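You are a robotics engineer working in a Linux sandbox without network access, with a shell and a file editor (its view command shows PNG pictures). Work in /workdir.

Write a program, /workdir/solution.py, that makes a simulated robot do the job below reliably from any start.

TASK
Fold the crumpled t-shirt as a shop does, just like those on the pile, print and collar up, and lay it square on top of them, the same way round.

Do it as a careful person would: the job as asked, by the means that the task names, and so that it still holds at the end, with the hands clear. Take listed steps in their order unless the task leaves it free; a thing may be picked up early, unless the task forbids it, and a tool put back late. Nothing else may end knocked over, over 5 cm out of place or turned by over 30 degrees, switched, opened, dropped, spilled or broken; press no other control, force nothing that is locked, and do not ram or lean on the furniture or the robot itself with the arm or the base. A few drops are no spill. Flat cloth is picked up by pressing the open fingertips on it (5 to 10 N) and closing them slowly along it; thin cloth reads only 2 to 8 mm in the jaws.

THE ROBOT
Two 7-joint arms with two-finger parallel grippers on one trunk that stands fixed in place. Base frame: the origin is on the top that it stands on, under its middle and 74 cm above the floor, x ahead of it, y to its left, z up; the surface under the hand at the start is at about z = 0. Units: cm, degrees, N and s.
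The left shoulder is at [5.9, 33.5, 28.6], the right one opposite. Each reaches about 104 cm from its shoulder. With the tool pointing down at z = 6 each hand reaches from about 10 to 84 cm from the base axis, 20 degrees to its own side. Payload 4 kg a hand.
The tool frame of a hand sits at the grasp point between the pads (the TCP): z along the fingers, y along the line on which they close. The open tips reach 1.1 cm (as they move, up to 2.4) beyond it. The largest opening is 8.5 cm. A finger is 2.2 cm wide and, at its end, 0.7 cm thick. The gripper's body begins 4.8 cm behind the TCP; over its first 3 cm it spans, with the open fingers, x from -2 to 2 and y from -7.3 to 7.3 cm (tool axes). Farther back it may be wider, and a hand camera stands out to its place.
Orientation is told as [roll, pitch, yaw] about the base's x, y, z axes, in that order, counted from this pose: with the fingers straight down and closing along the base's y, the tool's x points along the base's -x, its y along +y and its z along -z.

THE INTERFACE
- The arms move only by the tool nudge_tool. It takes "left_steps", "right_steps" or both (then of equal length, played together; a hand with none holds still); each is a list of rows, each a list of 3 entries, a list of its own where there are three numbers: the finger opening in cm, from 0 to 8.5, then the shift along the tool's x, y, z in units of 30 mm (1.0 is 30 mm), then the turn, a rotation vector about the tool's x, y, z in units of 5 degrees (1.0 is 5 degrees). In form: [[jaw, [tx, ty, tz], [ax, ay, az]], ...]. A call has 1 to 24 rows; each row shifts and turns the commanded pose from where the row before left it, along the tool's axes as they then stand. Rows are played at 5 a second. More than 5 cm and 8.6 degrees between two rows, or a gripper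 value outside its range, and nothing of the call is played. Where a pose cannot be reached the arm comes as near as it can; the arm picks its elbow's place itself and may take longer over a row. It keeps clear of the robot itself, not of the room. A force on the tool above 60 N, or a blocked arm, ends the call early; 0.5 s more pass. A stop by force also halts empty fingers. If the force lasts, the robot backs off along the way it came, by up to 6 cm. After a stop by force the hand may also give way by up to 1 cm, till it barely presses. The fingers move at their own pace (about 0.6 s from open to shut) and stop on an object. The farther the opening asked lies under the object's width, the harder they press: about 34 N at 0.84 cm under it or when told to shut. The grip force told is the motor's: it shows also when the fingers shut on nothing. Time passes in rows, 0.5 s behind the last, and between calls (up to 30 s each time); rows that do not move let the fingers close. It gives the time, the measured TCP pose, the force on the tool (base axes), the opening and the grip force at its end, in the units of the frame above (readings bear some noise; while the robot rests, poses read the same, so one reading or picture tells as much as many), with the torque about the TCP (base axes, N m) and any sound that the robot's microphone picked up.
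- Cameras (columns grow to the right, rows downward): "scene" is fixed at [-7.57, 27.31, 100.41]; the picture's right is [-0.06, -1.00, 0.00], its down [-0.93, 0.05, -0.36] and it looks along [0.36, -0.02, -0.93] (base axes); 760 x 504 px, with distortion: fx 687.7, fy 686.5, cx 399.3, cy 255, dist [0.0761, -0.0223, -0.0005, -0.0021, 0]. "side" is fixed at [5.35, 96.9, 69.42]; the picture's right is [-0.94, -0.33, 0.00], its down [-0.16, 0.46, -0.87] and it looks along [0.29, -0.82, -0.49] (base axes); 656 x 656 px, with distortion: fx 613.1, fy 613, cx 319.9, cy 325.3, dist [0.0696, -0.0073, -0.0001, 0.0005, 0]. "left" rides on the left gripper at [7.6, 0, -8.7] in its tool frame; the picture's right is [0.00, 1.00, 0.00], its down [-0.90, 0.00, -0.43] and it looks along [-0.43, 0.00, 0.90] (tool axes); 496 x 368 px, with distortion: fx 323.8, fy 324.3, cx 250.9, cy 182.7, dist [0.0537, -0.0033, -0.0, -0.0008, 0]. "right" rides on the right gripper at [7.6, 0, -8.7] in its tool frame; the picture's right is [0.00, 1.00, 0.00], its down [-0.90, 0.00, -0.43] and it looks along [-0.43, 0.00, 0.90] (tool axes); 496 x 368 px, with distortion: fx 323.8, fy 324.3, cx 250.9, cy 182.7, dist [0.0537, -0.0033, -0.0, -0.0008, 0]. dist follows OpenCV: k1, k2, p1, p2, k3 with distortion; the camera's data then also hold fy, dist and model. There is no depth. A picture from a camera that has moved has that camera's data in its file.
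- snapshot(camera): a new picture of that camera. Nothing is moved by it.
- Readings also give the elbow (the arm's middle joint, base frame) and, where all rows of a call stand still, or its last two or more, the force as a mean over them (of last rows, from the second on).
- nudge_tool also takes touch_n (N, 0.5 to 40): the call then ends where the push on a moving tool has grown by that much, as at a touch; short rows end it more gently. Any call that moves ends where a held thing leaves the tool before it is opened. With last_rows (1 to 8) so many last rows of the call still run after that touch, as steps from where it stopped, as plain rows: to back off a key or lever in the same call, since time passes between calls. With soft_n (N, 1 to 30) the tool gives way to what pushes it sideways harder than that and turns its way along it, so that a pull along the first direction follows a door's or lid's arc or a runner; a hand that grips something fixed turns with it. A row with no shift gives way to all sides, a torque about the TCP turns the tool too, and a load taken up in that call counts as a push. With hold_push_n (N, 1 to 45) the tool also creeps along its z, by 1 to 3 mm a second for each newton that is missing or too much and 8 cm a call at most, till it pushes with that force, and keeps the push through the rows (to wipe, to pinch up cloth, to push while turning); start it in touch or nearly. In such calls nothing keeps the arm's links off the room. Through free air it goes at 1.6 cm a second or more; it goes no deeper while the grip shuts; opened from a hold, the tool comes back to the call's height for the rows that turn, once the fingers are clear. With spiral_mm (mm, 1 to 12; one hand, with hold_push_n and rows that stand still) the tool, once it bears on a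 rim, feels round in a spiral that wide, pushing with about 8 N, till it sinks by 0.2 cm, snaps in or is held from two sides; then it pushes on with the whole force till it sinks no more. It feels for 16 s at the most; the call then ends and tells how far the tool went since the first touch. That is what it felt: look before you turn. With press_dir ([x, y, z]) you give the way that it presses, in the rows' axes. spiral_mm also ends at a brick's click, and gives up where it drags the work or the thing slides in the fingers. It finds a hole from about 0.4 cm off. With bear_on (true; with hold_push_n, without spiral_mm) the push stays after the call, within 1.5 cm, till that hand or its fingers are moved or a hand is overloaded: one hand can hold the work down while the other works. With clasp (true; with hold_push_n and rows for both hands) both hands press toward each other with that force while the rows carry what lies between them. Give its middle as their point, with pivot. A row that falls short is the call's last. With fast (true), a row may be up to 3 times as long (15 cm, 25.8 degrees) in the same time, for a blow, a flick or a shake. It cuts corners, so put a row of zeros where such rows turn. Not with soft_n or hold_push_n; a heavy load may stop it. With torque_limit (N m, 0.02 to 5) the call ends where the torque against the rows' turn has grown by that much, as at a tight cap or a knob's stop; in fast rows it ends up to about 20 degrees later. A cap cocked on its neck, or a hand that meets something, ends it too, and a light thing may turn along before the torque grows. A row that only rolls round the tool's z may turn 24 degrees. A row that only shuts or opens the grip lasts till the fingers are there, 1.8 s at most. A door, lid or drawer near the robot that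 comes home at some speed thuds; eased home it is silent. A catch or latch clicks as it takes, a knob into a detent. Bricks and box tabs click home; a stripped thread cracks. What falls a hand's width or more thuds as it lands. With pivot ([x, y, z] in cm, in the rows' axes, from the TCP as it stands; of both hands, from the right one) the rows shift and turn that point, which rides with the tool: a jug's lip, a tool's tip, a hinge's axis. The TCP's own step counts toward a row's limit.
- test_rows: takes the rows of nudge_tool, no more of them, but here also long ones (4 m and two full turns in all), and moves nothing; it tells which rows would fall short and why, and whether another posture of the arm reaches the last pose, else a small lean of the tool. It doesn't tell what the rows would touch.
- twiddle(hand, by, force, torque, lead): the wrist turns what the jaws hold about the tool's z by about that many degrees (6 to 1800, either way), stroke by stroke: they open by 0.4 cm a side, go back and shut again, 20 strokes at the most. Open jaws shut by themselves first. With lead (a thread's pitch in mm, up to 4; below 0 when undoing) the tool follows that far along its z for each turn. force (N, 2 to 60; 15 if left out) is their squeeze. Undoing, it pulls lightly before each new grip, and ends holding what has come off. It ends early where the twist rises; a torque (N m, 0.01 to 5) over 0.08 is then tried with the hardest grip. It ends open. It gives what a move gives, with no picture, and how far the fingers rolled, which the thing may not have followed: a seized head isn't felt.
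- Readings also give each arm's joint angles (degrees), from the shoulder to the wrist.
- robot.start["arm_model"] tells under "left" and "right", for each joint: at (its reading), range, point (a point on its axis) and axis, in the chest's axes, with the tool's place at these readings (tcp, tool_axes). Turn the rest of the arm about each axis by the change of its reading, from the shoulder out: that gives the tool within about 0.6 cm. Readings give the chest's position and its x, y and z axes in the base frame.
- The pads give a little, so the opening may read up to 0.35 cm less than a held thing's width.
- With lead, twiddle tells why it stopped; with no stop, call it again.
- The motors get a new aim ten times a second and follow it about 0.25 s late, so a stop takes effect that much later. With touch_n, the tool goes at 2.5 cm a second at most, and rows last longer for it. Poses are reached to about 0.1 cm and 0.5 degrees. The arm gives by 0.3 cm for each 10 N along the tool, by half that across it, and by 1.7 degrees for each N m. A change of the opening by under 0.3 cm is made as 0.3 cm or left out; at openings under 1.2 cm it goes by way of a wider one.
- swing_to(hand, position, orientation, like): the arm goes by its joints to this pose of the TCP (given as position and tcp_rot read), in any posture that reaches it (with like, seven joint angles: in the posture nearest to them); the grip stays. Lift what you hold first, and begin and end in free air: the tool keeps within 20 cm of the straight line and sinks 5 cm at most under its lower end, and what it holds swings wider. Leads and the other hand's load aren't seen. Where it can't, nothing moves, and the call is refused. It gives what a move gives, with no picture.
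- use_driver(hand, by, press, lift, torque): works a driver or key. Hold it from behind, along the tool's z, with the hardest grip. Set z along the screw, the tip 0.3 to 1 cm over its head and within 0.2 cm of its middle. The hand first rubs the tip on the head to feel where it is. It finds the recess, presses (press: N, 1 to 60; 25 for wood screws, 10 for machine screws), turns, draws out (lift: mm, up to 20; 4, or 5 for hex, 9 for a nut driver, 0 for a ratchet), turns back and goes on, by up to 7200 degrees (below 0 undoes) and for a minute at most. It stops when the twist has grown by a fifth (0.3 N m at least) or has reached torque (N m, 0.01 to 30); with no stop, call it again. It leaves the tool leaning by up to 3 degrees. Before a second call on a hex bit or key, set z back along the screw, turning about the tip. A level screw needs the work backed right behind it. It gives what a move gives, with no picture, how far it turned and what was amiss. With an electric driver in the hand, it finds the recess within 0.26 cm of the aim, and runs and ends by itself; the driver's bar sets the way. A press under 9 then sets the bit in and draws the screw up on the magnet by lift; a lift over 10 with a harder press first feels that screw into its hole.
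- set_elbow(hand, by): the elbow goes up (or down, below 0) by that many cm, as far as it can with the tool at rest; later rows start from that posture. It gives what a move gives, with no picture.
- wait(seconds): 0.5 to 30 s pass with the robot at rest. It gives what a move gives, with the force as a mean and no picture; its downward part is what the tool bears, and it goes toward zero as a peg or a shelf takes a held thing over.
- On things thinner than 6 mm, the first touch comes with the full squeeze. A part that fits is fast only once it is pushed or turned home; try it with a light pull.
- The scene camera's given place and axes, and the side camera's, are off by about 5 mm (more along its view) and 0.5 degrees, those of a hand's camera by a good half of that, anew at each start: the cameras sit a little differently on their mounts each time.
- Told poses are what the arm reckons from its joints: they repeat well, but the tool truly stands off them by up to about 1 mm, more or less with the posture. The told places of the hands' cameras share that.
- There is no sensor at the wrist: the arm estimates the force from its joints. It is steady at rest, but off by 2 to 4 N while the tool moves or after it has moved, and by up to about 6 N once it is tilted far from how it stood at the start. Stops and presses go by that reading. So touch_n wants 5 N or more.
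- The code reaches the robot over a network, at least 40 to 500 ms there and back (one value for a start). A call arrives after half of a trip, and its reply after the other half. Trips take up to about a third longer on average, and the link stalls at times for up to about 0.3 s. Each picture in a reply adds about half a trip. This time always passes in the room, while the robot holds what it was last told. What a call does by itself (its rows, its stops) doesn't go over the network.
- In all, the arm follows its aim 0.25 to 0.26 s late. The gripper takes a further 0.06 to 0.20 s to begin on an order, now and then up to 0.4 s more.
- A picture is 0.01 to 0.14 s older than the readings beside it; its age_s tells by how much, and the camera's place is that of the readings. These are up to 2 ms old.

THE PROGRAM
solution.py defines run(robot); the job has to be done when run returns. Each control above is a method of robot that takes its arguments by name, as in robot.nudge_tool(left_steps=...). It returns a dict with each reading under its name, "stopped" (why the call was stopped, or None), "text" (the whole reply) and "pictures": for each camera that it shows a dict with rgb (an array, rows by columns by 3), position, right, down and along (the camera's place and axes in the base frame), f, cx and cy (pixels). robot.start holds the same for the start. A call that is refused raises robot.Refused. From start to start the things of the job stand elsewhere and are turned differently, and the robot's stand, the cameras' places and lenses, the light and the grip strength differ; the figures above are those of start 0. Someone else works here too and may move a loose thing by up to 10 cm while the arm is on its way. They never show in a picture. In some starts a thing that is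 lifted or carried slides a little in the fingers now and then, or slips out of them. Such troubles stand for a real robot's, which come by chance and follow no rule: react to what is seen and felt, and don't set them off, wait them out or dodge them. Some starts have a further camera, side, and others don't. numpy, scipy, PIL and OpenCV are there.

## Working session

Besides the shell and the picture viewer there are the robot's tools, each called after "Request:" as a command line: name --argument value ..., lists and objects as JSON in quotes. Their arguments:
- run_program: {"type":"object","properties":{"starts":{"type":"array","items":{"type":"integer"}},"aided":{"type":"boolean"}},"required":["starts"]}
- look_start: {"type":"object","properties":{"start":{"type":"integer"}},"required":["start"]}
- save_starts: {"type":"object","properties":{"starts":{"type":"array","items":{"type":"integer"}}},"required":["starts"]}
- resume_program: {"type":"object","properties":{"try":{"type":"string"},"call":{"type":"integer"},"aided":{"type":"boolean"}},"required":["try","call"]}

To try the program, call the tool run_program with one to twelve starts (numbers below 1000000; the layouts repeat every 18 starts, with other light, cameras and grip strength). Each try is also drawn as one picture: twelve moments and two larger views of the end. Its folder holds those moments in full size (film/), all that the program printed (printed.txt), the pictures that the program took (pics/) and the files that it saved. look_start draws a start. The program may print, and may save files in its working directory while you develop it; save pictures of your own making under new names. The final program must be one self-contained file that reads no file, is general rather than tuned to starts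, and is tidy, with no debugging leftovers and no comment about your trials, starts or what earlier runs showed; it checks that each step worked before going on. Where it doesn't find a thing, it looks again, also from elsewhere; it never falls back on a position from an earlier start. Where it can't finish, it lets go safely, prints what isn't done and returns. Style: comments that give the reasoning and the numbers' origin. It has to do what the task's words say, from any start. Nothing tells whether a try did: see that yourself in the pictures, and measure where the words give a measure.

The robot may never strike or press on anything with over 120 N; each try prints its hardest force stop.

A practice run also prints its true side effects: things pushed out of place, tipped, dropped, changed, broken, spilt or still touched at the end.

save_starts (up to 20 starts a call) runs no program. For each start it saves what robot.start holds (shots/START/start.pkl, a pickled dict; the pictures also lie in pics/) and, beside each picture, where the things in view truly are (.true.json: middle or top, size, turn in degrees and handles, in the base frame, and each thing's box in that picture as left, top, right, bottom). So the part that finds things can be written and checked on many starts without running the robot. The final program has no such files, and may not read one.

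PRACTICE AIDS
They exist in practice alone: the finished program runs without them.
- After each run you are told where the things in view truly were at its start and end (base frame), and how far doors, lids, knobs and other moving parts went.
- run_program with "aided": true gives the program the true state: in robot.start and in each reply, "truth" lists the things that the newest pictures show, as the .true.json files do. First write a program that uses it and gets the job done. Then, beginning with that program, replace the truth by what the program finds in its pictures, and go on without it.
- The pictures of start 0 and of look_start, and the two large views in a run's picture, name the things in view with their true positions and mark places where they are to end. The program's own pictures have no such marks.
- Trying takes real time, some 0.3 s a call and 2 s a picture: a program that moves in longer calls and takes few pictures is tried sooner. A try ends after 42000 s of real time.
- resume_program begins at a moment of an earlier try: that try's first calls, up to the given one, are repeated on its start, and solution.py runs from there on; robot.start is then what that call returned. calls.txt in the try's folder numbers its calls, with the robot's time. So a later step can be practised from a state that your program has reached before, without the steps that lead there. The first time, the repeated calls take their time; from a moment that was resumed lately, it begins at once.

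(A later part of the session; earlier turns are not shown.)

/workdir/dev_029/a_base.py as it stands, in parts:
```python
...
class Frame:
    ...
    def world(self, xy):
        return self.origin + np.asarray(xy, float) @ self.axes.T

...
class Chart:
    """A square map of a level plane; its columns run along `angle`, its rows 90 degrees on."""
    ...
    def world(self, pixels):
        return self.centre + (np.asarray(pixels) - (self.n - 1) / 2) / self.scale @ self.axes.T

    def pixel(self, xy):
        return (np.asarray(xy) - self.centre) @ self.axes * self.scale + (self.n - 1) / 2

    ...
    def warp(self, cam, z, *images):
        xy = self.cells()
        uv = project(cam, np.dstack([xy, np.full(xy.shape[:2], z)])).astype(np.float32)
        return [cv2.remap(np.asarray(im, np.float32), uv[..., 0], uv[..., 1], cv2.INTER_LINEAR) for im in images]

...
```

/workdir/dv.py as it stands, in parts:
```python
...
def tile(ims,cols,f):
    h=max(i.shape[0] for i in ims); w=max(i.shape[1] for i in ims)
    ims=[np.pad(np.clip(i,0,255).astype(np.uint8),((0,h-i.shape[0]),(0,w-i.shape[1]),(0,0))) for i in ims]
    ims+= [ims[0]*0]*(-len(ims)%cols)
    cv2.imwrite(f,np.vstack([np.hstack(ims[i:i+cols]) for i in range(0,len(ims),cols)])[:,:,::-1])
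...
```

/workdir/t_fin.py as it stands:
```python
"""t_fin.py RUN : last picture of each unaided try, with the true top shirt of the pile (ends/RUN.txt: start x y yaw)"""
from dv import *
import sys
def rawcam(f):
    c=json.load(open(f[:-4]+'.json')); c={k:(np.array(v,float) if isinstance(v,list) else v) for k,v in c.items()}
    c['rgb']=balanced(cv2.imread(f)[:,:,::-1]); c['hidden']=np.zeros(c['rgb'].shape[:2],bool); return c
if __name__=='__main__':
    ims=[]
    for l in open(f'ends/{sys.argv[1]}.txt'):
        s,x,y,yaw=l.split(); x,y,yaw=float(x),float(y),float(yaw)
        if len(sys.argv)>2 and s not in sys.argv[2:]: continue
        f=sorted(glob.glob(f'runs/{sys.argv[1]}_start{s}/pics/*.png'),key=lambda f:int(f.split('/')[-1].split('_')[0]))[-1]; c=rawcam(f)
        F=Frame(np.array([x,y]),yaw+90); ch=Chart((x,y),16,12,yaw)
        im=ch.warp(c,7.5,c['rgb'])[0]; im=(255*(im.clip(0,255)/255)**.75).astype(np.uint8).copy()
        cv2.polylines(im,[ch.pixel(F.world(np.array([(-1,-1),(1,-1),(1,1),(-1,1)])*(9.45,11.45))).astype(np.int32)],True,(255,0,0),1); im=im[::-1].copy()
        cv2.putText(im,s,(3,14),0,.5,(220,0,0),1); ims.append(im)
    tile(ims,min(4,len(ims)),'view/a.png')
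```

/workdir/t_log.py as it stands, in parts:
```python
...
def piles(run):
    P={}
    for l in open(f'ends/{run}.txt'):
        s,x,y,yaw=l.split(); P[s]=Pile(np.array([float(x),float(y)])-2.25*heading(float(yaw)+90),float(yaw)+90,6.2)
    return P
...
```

View /workdir/runs/029_start120/film.png

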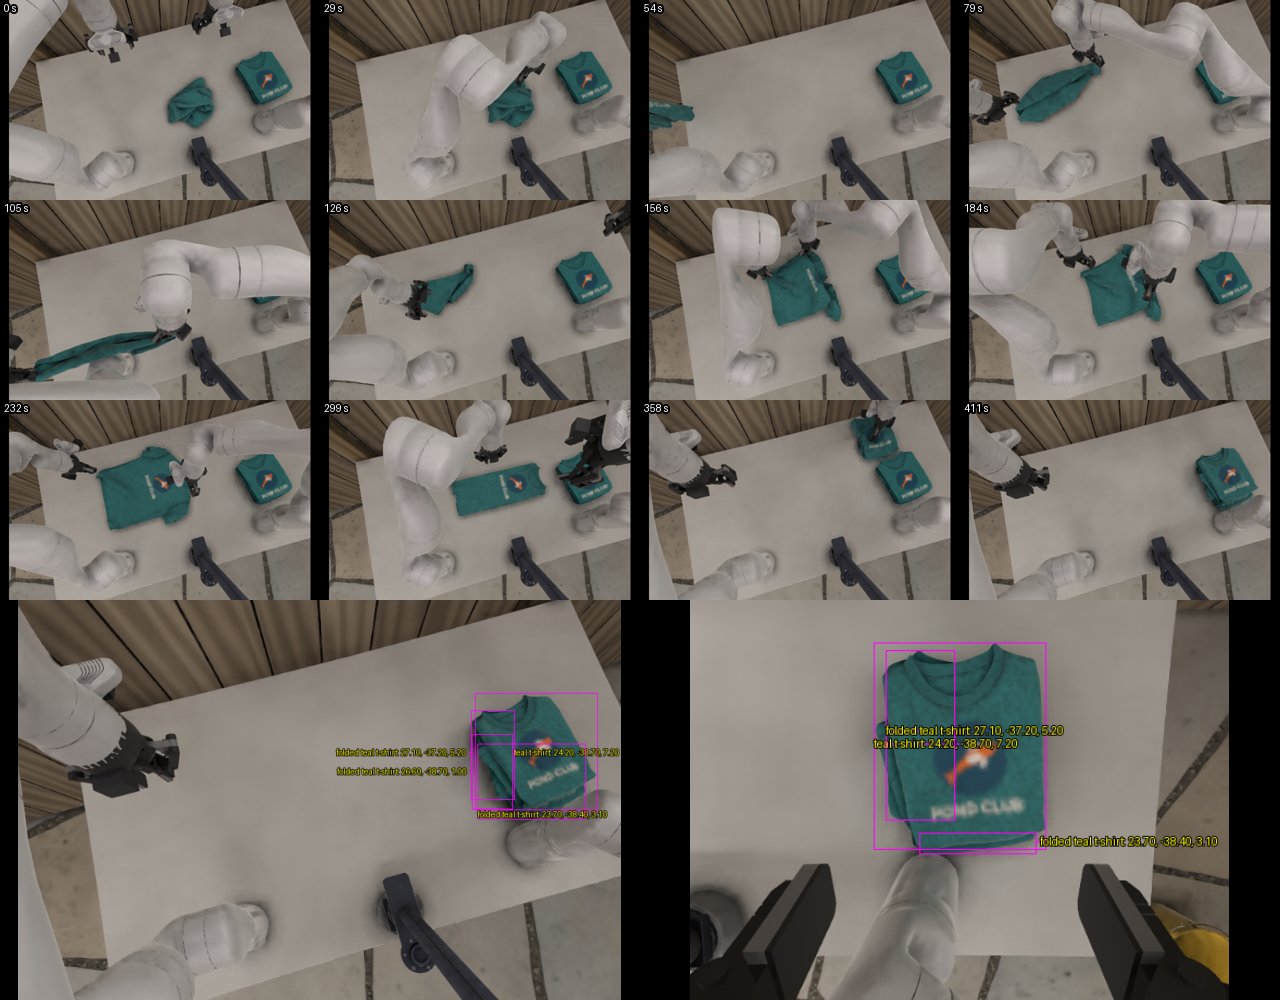

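```bash
cd /workdir; cat t_some.py; cat t_seq.py; ls runs/029_start120/pics/*.png | tail -5;  ls runs/029_start127/pics/*.png | tail -8; ls runs/029_start128/pics/*.png | tr '\n' ' '
```

```text
"""t_some.py RUN start:first-last ... : own pictures by their numbers"""
from dv import *
import sys
ims=[]
for a in sys.argv[2:]:
    s,r=a.split(':'); lo,hi=map(int,r.split('-'))
    for f in sorted(glob.glob(f'runs/{sys.argv[1]}_start{s}/pics/*.png'),key=lambda f:int(f.split('/')[-1].split('_')[0])):
        if lo<=int(f.split('/')[-1].split('_')[0])<=hi:
            im=cv2.resize(cv2.imread(f)[:,:,::-1],(372,276),interpolation=cv2.INTER_AREA).copy(); cv2.putText(im,s+' '+f.split('/')[-1][:-4],(3,14),0,.5,(255,0,0),1); ims.append(im)
tile(ims,min(5,len(ims)),'view/a.png')
"""t_seq.py RUN START [a b]: the program's own pictures of an unaided try, in order"""
from dv import *
import sys
fs=sorted(glob.glob(f'runs/{sys.argv[1]}_start{sys.argv[2]}/pics/*.png'),key=lambda f:int(f.split('/')[-1].split('_')[0]))[4:]
if len(sys.argv)>3: fs=fs[int(sys.argv[3]):int(sys.argv[4])]
ims=[]
for f in fs:
    im=cv2.resize(cv2.imread(f)[:,:,::-1],(222,165),interpolation=cv2.INTER_AREA).copy(); cv2.putText(im,f.split('/')[-1][:-4],(3,12),0,.4,(255,0,0),1); ims.append(im)
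tile(ims,8,'view/a.png')
runs/029_start120/pics/132_right.png
runs/029_start120/pics/135_left.png
runs/029_start120/pics/146_right.png
runs/029_start120/pics/148_right.png
runs/029_start120/pics/161_right.png
runs/029_start127/pics/193_right.png
runs/029_start127/pics/208_left.png
runs/029_start127/pics/220_right.png
runs/029_start127/pics/231_left.png
runs/029_start127/pics/242_left.png
runs/029_start127/pics/252_right.png
runs/029_start127/pics/254_right.png
runs/029_start127/pics/267_right.png
runs/029_start128/pics/000_left.png runs/029_start128/pics/000_right.png runs/029_start128/pics/000_scene.png runs/029_start128/pics/000_side.png runs/029_start128/pics/003_left.png runs/029_start128/pics/022_left.png runs/029_start128/pics/042_left.png runs/029_start128/pics/046_right.png runs/029_start128/pics/058_scene.png runs/029_start128/pics/067_left.png runs/029_start128/pics/086_right.png runs/029_start128/pics/099_right.png runs/029_start128/pics/112_right.png runs/029_start128/pics/126_left.png runs/029_start128/pics/138_right.png runs/029_start128/pics/140_right.png runs/029_start128/pics/156_right.png runs/029_start128/pics/167_right.png runs/029_start128/pics/181_right.png runs/029_start128/pics/197_right.png runs/029_start128/pics/200_left.png runs/029_start128/pics/217_left.png runs/029_start128/pics/220_right.png runs/029_start128/pics/238_left.png runs/029_start128/pics/255_right.png runs/029_start128/pics/268_right.png runs/029_start128/pics/279_left.png runs/029_start128/pics/291_left.png runs/029_start128/pics/301_right.png runs/029_start128/pics/303_right.png runs/029_start128/pics/315_right.png # notes (dev only)

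## run 028 (unaided final build = dev_028, starts 108-119)
all 12 on the pile, no force stops, no side effects. 118: pile sheared (top shirt 3.3 cm, moved 2 cm by unknown cause, then by a climb) -> count as failed;
114: small rumple at a fold corner. Many redos (12 accepted of 27 packets); 108, 116 nearly out of rounds. final.sh builds the final file.
tools for unaided runs: ends/RUN.txt (start x y yaw), t_fin.py, t_log.py, t_del.py, t_seq.py, t_some.py, t_pil.py
```

```bash
cd /workdir; cat dev/g_cloth.py
```

```text
# ---------------------------------------------------------------- handling cloth

CLOSE_ROWS = [1, 1, 1, .75, .5, .25, 0]  # three rows for the press to build up, then the slow closing


def pinch(arms, carry, opening):
    """Brings the hands to the start of their tracks and pinches the cloth there; True if all hold some."""
    arms.travel(carry.approach)
    arms.jaw.update({h: opening for h in carry.hands})
    # Aimed just over the cloth; the press itself finds it.
    arms.must_play({h: [(p + 3 * UP, R), (p, R)] for h, [(p, R)] in carry.paths(0, 1).items()})
    arms.work_jaws({h: [opening * part for part in CLOSE_ROWS] for h in carry.hands}, hold_push_n=7)
    weak = [h for h in holding(arms, carry.hands) if arms.state[h + '_finger_force'] < 12]
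    if weak:
        arms.work_jaws({h: [0.35, 0] for h in weak})
    return holding(arms, carry.hands) == carry.hands


def holding(arms, hands):
    """Empty jaws read 0; the thinnest pinch of this cloth reads 1.5 mm."""
    return [h for h in hands if arms.gap(h) > 0.09]


def let_go(arms, hands, away=(0, 0), opening=2.4):
    """Opens a little, so that the fingers do not shove the cloth, and draws them up and away."""
    arms.work_jaws({h: [opening] for h in hands})
    paths = {}
    for h in hands:
        p, R = arms.pose(h)
        back = -2 * R[:, 2] + at(away, 0)
        paths[h] = [(p + back, R), (p + back + max(4, APPROACH + TIP - 2 - p[2]) * UP, R)]
    arms.play(paths)


def carry_out(arms, carry, toward, opening):
    """Pinches, follows the tracks and lets go; True if the cloth was held all the way."""
    held = pinch(arms, carry, opening)
    if held:
        arms.must_play(carry.paths(1), stride=3)
        held = holding(arms, carry.hands) == carry.hands
    let_go(arms, carry.hands, held * heading(toward))
    return held


def set_down(arms, hand):
    """After a slip: the hand that still holds the shirt lowers it alone, well inside the table."""
    arms.settle(hand)
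    room, tip, (yaw, lean) = arms.room, arms.tip(hand), arms.stance(hand)
    places = Chart(tip[:2], 40, 0.25).cells().reshape(-1, 2)
    cost = np.maximum(16 - np.min(room.elbow_room(places), 0), 0) + np.linalg.norm(places - tip[:2], axis=1) / 12
    for place in places[np.argsort(cost + room.ease.low(hand, places))[:40:4]]:
        over = at(place, max(tip[2], 20))
        tips = np.vstack([np.linspace(tip, over, 4), np.linspace(over, at(place, 5), 5)[1:]])
        carry = Carry(room, [Track(hand, Way(tips), np.full(len(tips), yaw), lean)], held=True)
        if carry.slack > 0 and arms.find_ways(carry.rest, making_way=False) is not None:
            with contextlib.suppress(Trouble):
                arms.travel(carry.rest)
                arms.play(carry.paths(1))
            break
    let_go(arms, [hand])


def unwind(arms, hand):
    """Raises an arm whose elbow has drifted far, and brings that back; few ways lead on from such a posture."""
    if arms.drift(hand) > 15:
        p, R = arms.pose(hand)
        arms.play({hand: [(at(p, max(p[2], 24)), R)]})
        arms.settle(hand)


def free_hands(arms):
    """After a mishap: puts down what is held and lifts the hands off the table.
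    Returns the points where to look for the shirt, if a hand had shut on it."""
    shut = [h for h in HANDS if arms.jaw[h] == 0]
    aloft = [h for h in holding(arms, shut) if arms.tip(h)[2] > 7][:1]
    others = [h for h in HANDS if h not in aloft and (h in shut or arms.tip(h)[2] < APPROACH - 2)]
    if others:
        let_go(arms, others)
    for hand in HANDS:
        if hand not in aloft:
            unwind(arms, hand)
    for hand in aloft:
        set_down(arms, hand)
    return patch(np.mean([arms.tip(h)[:2] for h in aloft or shut], 0), 24) if shut else None


class Ease:
    """Maps of how far a hand must lean to work at a place: on the table, and at the height of a hanging shirt."""

    def __init__(self, room):
        self.chart, self.maps = Chart((10, 0), 96, 0.25), {}
        cells = self.chart.cells()
        near = room.elbow_room(cells)[1] > -16
        for hand, z in itertools.product(HANDS, (1, 42)):
            xy = cells[near]
            out, cost = unit(xy - SHOULDER[hand][:2]), np.full(len(xy), 20.)
            for lean, side in itertools.product((0, -15, 15, -30, 30, -45, 45), (60, 180, 300)):
                R = leaned(bearing(out.T) + side, out * lean)
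                room_left = slack(room, hand, joints_for(hand, np.c_[xy, np.full(len(xy), z)], R))
                cost = np.minimum(cost, (lean / (25 if z < 9 else 45)) ** 2 + np.maximum(2 - room_left, 0) ** 2)
            self.maps[hand, z] = np.full(near.shape, 20.)
            self.maps[hand, z][near] = cost

    def low(self, hand, xy):
        return self.chart.read(self.maps[hand, 1], np.atleast_2d(xy))

    def high(self, hand, xy):
        return self.chart.read(self.maps[hand, 42], np.atleast_2d(xy))

    def both(self, left, right):
        """For the two hands at once; the left had better be on the left."""
        crossed = abs(wrap(bearing(np.atleast_2d(right - left).T) + 90))
        return self.low('left', left) + self.low('right', right) + (np.maximum(crossed - 70, 0) / 40) ** 2

    def pair(self, first, second):
        return np.minimum(self.both(first, second), self.both(second, first))


def sweeps_a_foot(first, second):
    """Whether cloth that hangs between these two rows of points would meet one of the robot's feet."""
    curtain = np.linspace(first, second, 9)[..., None, :2]
    return (np.linalg.norm(curtain - FEET[:, :2], axis=-1) < FEET[:, 2]).any()


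class Lay:
    """Lifting the shirt by one or two points till it hangs, and laying it out by drawing it over the table.
    The lay's own frame has its origin where the hands end, and y toward where they go.

    points, closings: where the jaws pinch, and along which bearings they close.
    out: the bearing from the cloth to the held edge. Drawn that way, the shirt keeps its face up.
    span: the hands' distance with the edge taut. If it may be longer by some `reserve`, it is felt by force.
    shape: the outline, in the lay's frame, that the cloth will have; its last `spare` cm need no room.
    lean: how far the hands had best lean ahead at the end, to let the pinched pleat lie down."""
    TOP = 8  # index of the point at which the shirt hangs and is stretched
    DRAG = 5  # how far the far end is drawn over the table, which pulls out its folds

    def __init__(self, points, closings, out, span, shape, flips=(False, True), reserve=0, splay=None,
                 lean=0, play=30, spare=0):
        self.points, self.closings, self.out, self.span = np.array(points), closings, out, span
        self.flips, self.reserve, self.splay, self.lean, self.play = flips, reserve, splay, lean, play
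        self.shape = np.minimum(shape, (99, 2))
        self.depth, self.two = -self.shape[:, 1].min(), len(points) == 2
        needed, chart = np.maximum(self.shape, (-99, spare - self.depth)), Chart(self.shape.mean(0), 40, 0.2)
        self.cover = np.vstack([chart.cells()[chart.fill(needed)], needed])
        self.run = self.depth + self.DRAG - spare / 2

    def ways(self, end, toward, flip):
        n, turn = heading(toward), wrap(toward - self.out - 180 * flip)
        middle, edge = self.points.mean(0), self.points[-1] - self.points[0]
        apart = np.linalg.norm(edge)
        height, top = self.depth + 3, end - n * self.run
        over = middle - heading(self.out) * self.depth / 3 + 0.15 * (top - middle)
        loose = np.clip(apart, 20, max(20, 0.8 * self.span)) if self.reserve else (min(apart, self.span) - 1) * self.two
        # Columns: the middle of the held edge, its height, the hands' distance, the part of the turn made.
        keys = np.array([[*middle, 0.5, apart, 0], [*(0.85 * middle + 0.15 * over), 7, 0.7 * apart + 0.3 * loose, 0],
                         [*over, 0.85 * height, loose, 0.15], [*top, height, loose, 1], [*top, height, self.span, 1],
                         [*end, 1.5, self.span, 1]])
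        steps = np.array([0, 1, 4, 7, self.TOP, 14])
        index = np.arange(steps[-1] + 1)
        rows = np.array([np.interp(index, steps, column) for column in keys.T]).T
        along = heading(bearing(edge) + turn * rows[:, 4]).T * rows[:, 3:4] / 2
        wish = np.interp(index, (self.TOP + 1, 13), (0, self.lean))[:, None] * n
        ways = []
        for sign, closing in zip((-1, 1), self.closings):
            turns = turn * rows[:, 4]
            if self.splay:  # a crumpled corner is untwisted till it points out of the cloth
                into = bearing(-n * heading(self.splay)[0] - sign * unit(along[-1]) * heading(self.splay)[1])
                turns = turns + wrap(into - closing - turn) * np.minimum(index / 5, 1)
            ways.append(Way(np.c_[rows[:, :2] + sign * along, rows[:, 2]], turns, closing, self.play, wish,
                            pause=self.TOP - 1))
        return ways

    def placements(self, room, merit):
        """(cost, end, toward, flip, hands), those with the most room and the least turning first."""
        ends = np.array([(x, y) for x in range(-60, 91, 3) for y in range(-90, 91, 3)], float)
        ends = ends[np.min(room.elbow_room(ends), 0) > 1]
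        ease, options, line = room.ease, [], bearing(self.points[-1] - self.points[0])
        far = self.cover[:, 1].min()
        landing = self.cover[self.cover[:, 1] < far + 8] - (0, self.DRAG)
        for toward in room.angle + np.arange(0, 360, 15):
            n, axes = heading(toward), turn2(toward - 90)
            blocked, edge = room.elbow_room(ends[:, None] + self.cover @ axes.T)
            start = room.elbow_room(ends[:, None] + landing @ axes.T)[0]
            cost = 7 * (np.maximum(3 - blocked, 0) ** 2).mean(1) + 2 * (np.maximum(6 - edge, 0) ** 2).mean(1) ** 0.8 \
                + 0.2 * (np.maximum(1 - start, 0) ** 2).mean(1) + (merit(ends, toward) if merit else 0)
            # None of the robot's feet may stand where the held edge sweeps.
            outside = abs((FEET[:, :2] - (ends - n * self.run / 2)[:, None]) @ axes) - (self.span / 2, self.run / 2)
            cost[(np.linalg.norm(np.maximum(outside, 0), axis=-1) < FEET[:, 2]).any(1)] = np.inf
            for flip, hands in itertools.product(self.flips, itertools.permutations(HANDS, len(self.points))):
                turn = wrap(toward - self.out - 180 * flip)
                total, half = cost + (turn / 150) ** 2, heading(line + turn) * self.span / 2
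                for hand, sign, point in zip(hands, (-1, 1), self.points):
                    total = total + ease.low(hand, ends + sign * half) + ease.low(hand, point) \
                        + ease.high(hand, ends + sign * half - n * self.run)
                if self.two:  # the left hand had better stay on the left all through the turn
                    crossed = abs(wrap(line + np.linspace(0, turn, 5) + (90 if hands[0] == 'left' else -90)))
                    total = total + ((np.maximum(crossed - 70, 0) / 40) ** 2)[[0, -1]].sum() + 20 * (crossed.max() > 150)
                options += [(total[i], ends[i], toward, flip, hands) for i in np.argsort(total)[:40] if total[i] < 99]
        return sorted(options, key=lambda o: o[0])

    def plan(self, arms, merit=None, check=None):
        """`merit` adds what comes next to the cost of the placements; `check` does so thoroughly for the few
        that are tried. True if one was found."""
        room, best, tried, checked = arms.room, None, [], 0
        for cost, end, toward, flip, hands in self.placements(room, merit):
            if any((flip, hands) == o[2:] and np.linalg.norm(end - o[0]) + abs(wrap(toward - o[1])) / 3 < 8 for o in tried):
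                continue
            if len(tried) >= 60 or checked >= 10 or (best and (cost + 2 > best[0] or checked >= 6)):
                break
            ways = self.ways(end, toward, flip)
            if sweeps_a_foot(ways[0].tips[3:], ways[-1].tips[3:]):
                continue
            tried.append((end, toward, flip, hands))
            carry = plan_carry(room, ways, [hands], tries=2)
            if carry and arms.find_ways(carry.approach) is not None:
                cost += carry.strain / 3 + (check(end, toward) if check else 0)
                checked += 1
                if cost < (best[0] if best else np.inf):
                    best = cost, carry, end, toward, flip
        if best:
            self.cost, self.carry, self.end, self.toward, self.flip = best
        return best is not None

    def perform(self, arms):
        """True if the shirt was held all the way. Leaves in `expected` the points where to look for it,
        and in `ends` those where the hands let go of it."""
        carry, hands, self.ends = self.carry, self.carry.hands, None
        self.expected = self.covered(self.points.mean(0), self.out)
        if not pinch(arms, carry, 3.5):
            let_go(arms, hands)
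            return False
        for stage in (self.lift, self.stretch, self.draw):
            stage(arms)
            if holding(arms, hands) != hands:
                self.expected = free_hands(arms)
                return False
        self.ends = [arms.tip(hand)[:2] for hand in hands]
        let_go(arms, hands, heading(self.toward))
        self.expected = self.covered(np.mean(self.ends, 0), self.toward)
        return True

    def covered(self, end, toward):
        middle = self.cover.mean(0)
        xy = end + (middle + 1.12 * (np.vstack([self.cover, self.shape]) - middle)) @ turn2(toward - 90).T
        return np.c_[xy, np.zeros(len(xy))]

    def lift(self, arms):
        arms.must_play(self.carry.paths(1, self.TOP), stride=4.4)
        for hand in self.carry.hands if holding(arms, self.carry.hands) == self.carry.hands else ():
            arms.settle(hand)

    def stretch(self, arms):
        """Apart till the edge is taut; the stop comes 0.25 s late, and that much is given back."""
        tracks, paths = self.carry.tracks, self.carry.paths(self.TOP, self.TOP + 1)
        if not self.reserve:
            self.descent = self.carry.paths(self.TOP)
            return
        along = unit(tracks[1].tips[self.TOP] - tracks[0].tips[self.TOP])
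        for (hand, path), sign in zip(paths.items(), SIDES):
            p, R = path[0]
            farther = p + sign * along * self.reserve / 2
            path.append((farther if slack(arms.room, hand, inverse(hand, farther, R)) > -0.5 else p, R))
        arms.play(paths, stride=1.5, touch_n=5)
        taut = np.linalg.norm(np.subtract(*map(arms.tip, paths))) - (2 if arms.state['stopped'] else 0)
        note('span %.1f' % taut, 'planned', self.span)  #DBG
        if holding(arms, list(paths)) == list(paths):
            self.descent = self.way_down(arms, along, taut).paths(1)

    def way_down(self, arms, along, taut):
        """The way down planned anew, for the span that was felt. It may end a little aside or short."""
        ramp, best = np.linspace(0, 1, len(self.carry.tracks[0].tips) - self.TOP + 1), None
        ahead = at(heading(self.toward), 0)
        for less, shift, twist in itertools.product((0, 4), (0 * along, 4 * along, -4 * along, -4 * ahead), (0, 25, -25)):
            tracks = []
            for t, sign in zip(self.carry.tracks, SIDES):
                tips = np.vstack([arms.tip(t.hand), t.tips[self.TOP:] + sign * along * (taut - less - self.span) / 2])
                yaw, lean = arms.stance(t.hand)
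                yaws = np.r_[yaw, t.yaws[self.TOP:]] + sign * twist * np.minimum(3 * ramp, 1)
                tracks.append(Track(t.hand, Way(tips + ramp[:, None] * shift, wish=t.wish[self.TOP - 1:]), yaws, lean))
            if not sweeps_a_foot(tracks[0].tips[2:], tracks[1].tips[2:]):
                best = max(filter(None, (best, Carry(arms.room, tracks, held=True))), key=lambda c: c.slack)
                if best.slack > 0:
                    break
        note('  down', less, shift.round(), twist, best and round(best.slack, 1))  #DBG
        if best is None or best.slack < -0.5:
            raise Trouble('no room to lay the shirt down')
        return best

    def draw(self, arms):
        # Slowly where it lies neatly already, so that it does not swing.
        arms.must_play(self.descent, stride=3.2 if self.two and not self.reserve else 4.4)


def edge_ways(points, out, rows, play=0):
    """Ways for two points of a taut edge. The rows tell x, y and z of its middle and the bearing that it faces;
    the hands lean ahead by 22 degrees at the end, to let the pinched pleat lie down."""
    rows, half = np.array(rows), (points[1] - points[0]) / 2
    index, turns = np.arange(len(rows)), rows[:, 3] - out
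    halves = np.array([turn2(t) @ (half + 0.2 * unit(half) * (i > 0)) for i, t in enumerate(turns)])
    wish = np.interp(index, index[[-5, -2]], (0, 22))[:, None] * heading(rows[:, 3]).T
    return [Way(np.c_[rows[:, :2] + sign * halves, rows[:, 2]], turns, out, play, wish) for sign in SIDES]


def straight(start, out, profile):
    return [[*(start + ahead * heading(out)), z, out] for ahead, z in profile]


# Folding a flap under, as (outward, up) from the fold line. Lifted inward, the flap is drawn in; brought down
# outward, the body rolls over it. The cloth takes no crease, so earlier folds spring open wherever they hang free:
# the hands go only so high that the far part of the shirt still rests on the table.
SIDE_TUCK = [(0, .5), (-1.5, 3), (-5, 7), (-8.5, 11), (-12, 15), (-9, 12), (-6.3, 9.2), (-3, 6), (-.3, 3.5), (.7, 2), (.7, 1.2)]
HEM_TUCK = [(0, .7), (-1.5, 3.5), (-6, 9), (-11, 14.5), (-5, 14.5), (0, 10), (3, 5), (4.5, 2.5), (4.5, 1.8)]


class Tuck:
    """Folding under what lies beyond two points of the shirt."""

    def __init__(self, frame, grips, profile):
        self.points, self.profile = frame.world(grips), profile
        self.out = facing(self.points, frame.world(DISC))

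    def plan(self, room, tries=3):
        rows = straight(self.points.mean(0), self.out, self.profile)
        self.carry = plan_carry(room, edge_ways(self.points, self.out, rows, play=15), tries=tries)
        return self.carry is not None
```

```bash
cd /workdir; cat > t_ba.py <<'E'
"""t_ba.py RUN start:n,n,... : pictures warped to the pile's frame (z=5), big"""
from t_log import *
P=piles(sys.argv[1]); ims=[]
for a in sys.argv[2:]:
    s,r=a.split(':'); pile=P[s]
    for n in r.split(','):
        f=[g for g in glob.glob(f'runs/{sys.argv[1]}_start{s}/pics/*.png') if int(g.split('/')[-1].split('_')[0])==int(n)][0]; c=rawcam(f)
        ch=Chart(pile.world((0,10)),29,6.5,pile.collar-90)
        im=ch.warp(c,5,c['rgb'])[0]; im=(255*(im.clip(0,255)/255)**.75).astype(np.uint8).copy()
        cv2.polylines(im,[ch.pixel(pile.world(np.array([(-1,-1),(1,-1),(1,1),(-1,1)])*(9.45,11.45))).astype(np.int32)],True,(255,0,0),1); im=im[::-1].copy()
        cv2.putText(im,s+' '+n,(3,14),0,.5,(220,0,0),1); ims.append(im)
tile(ims,min(4,len(ims)),'view/a.png')
E
python3 t_ba.py 029 120:146,148,161,161 127:136,138,152,164 127:252,254,267,267 128:140,156,303,315
```

```text
(no output)
```

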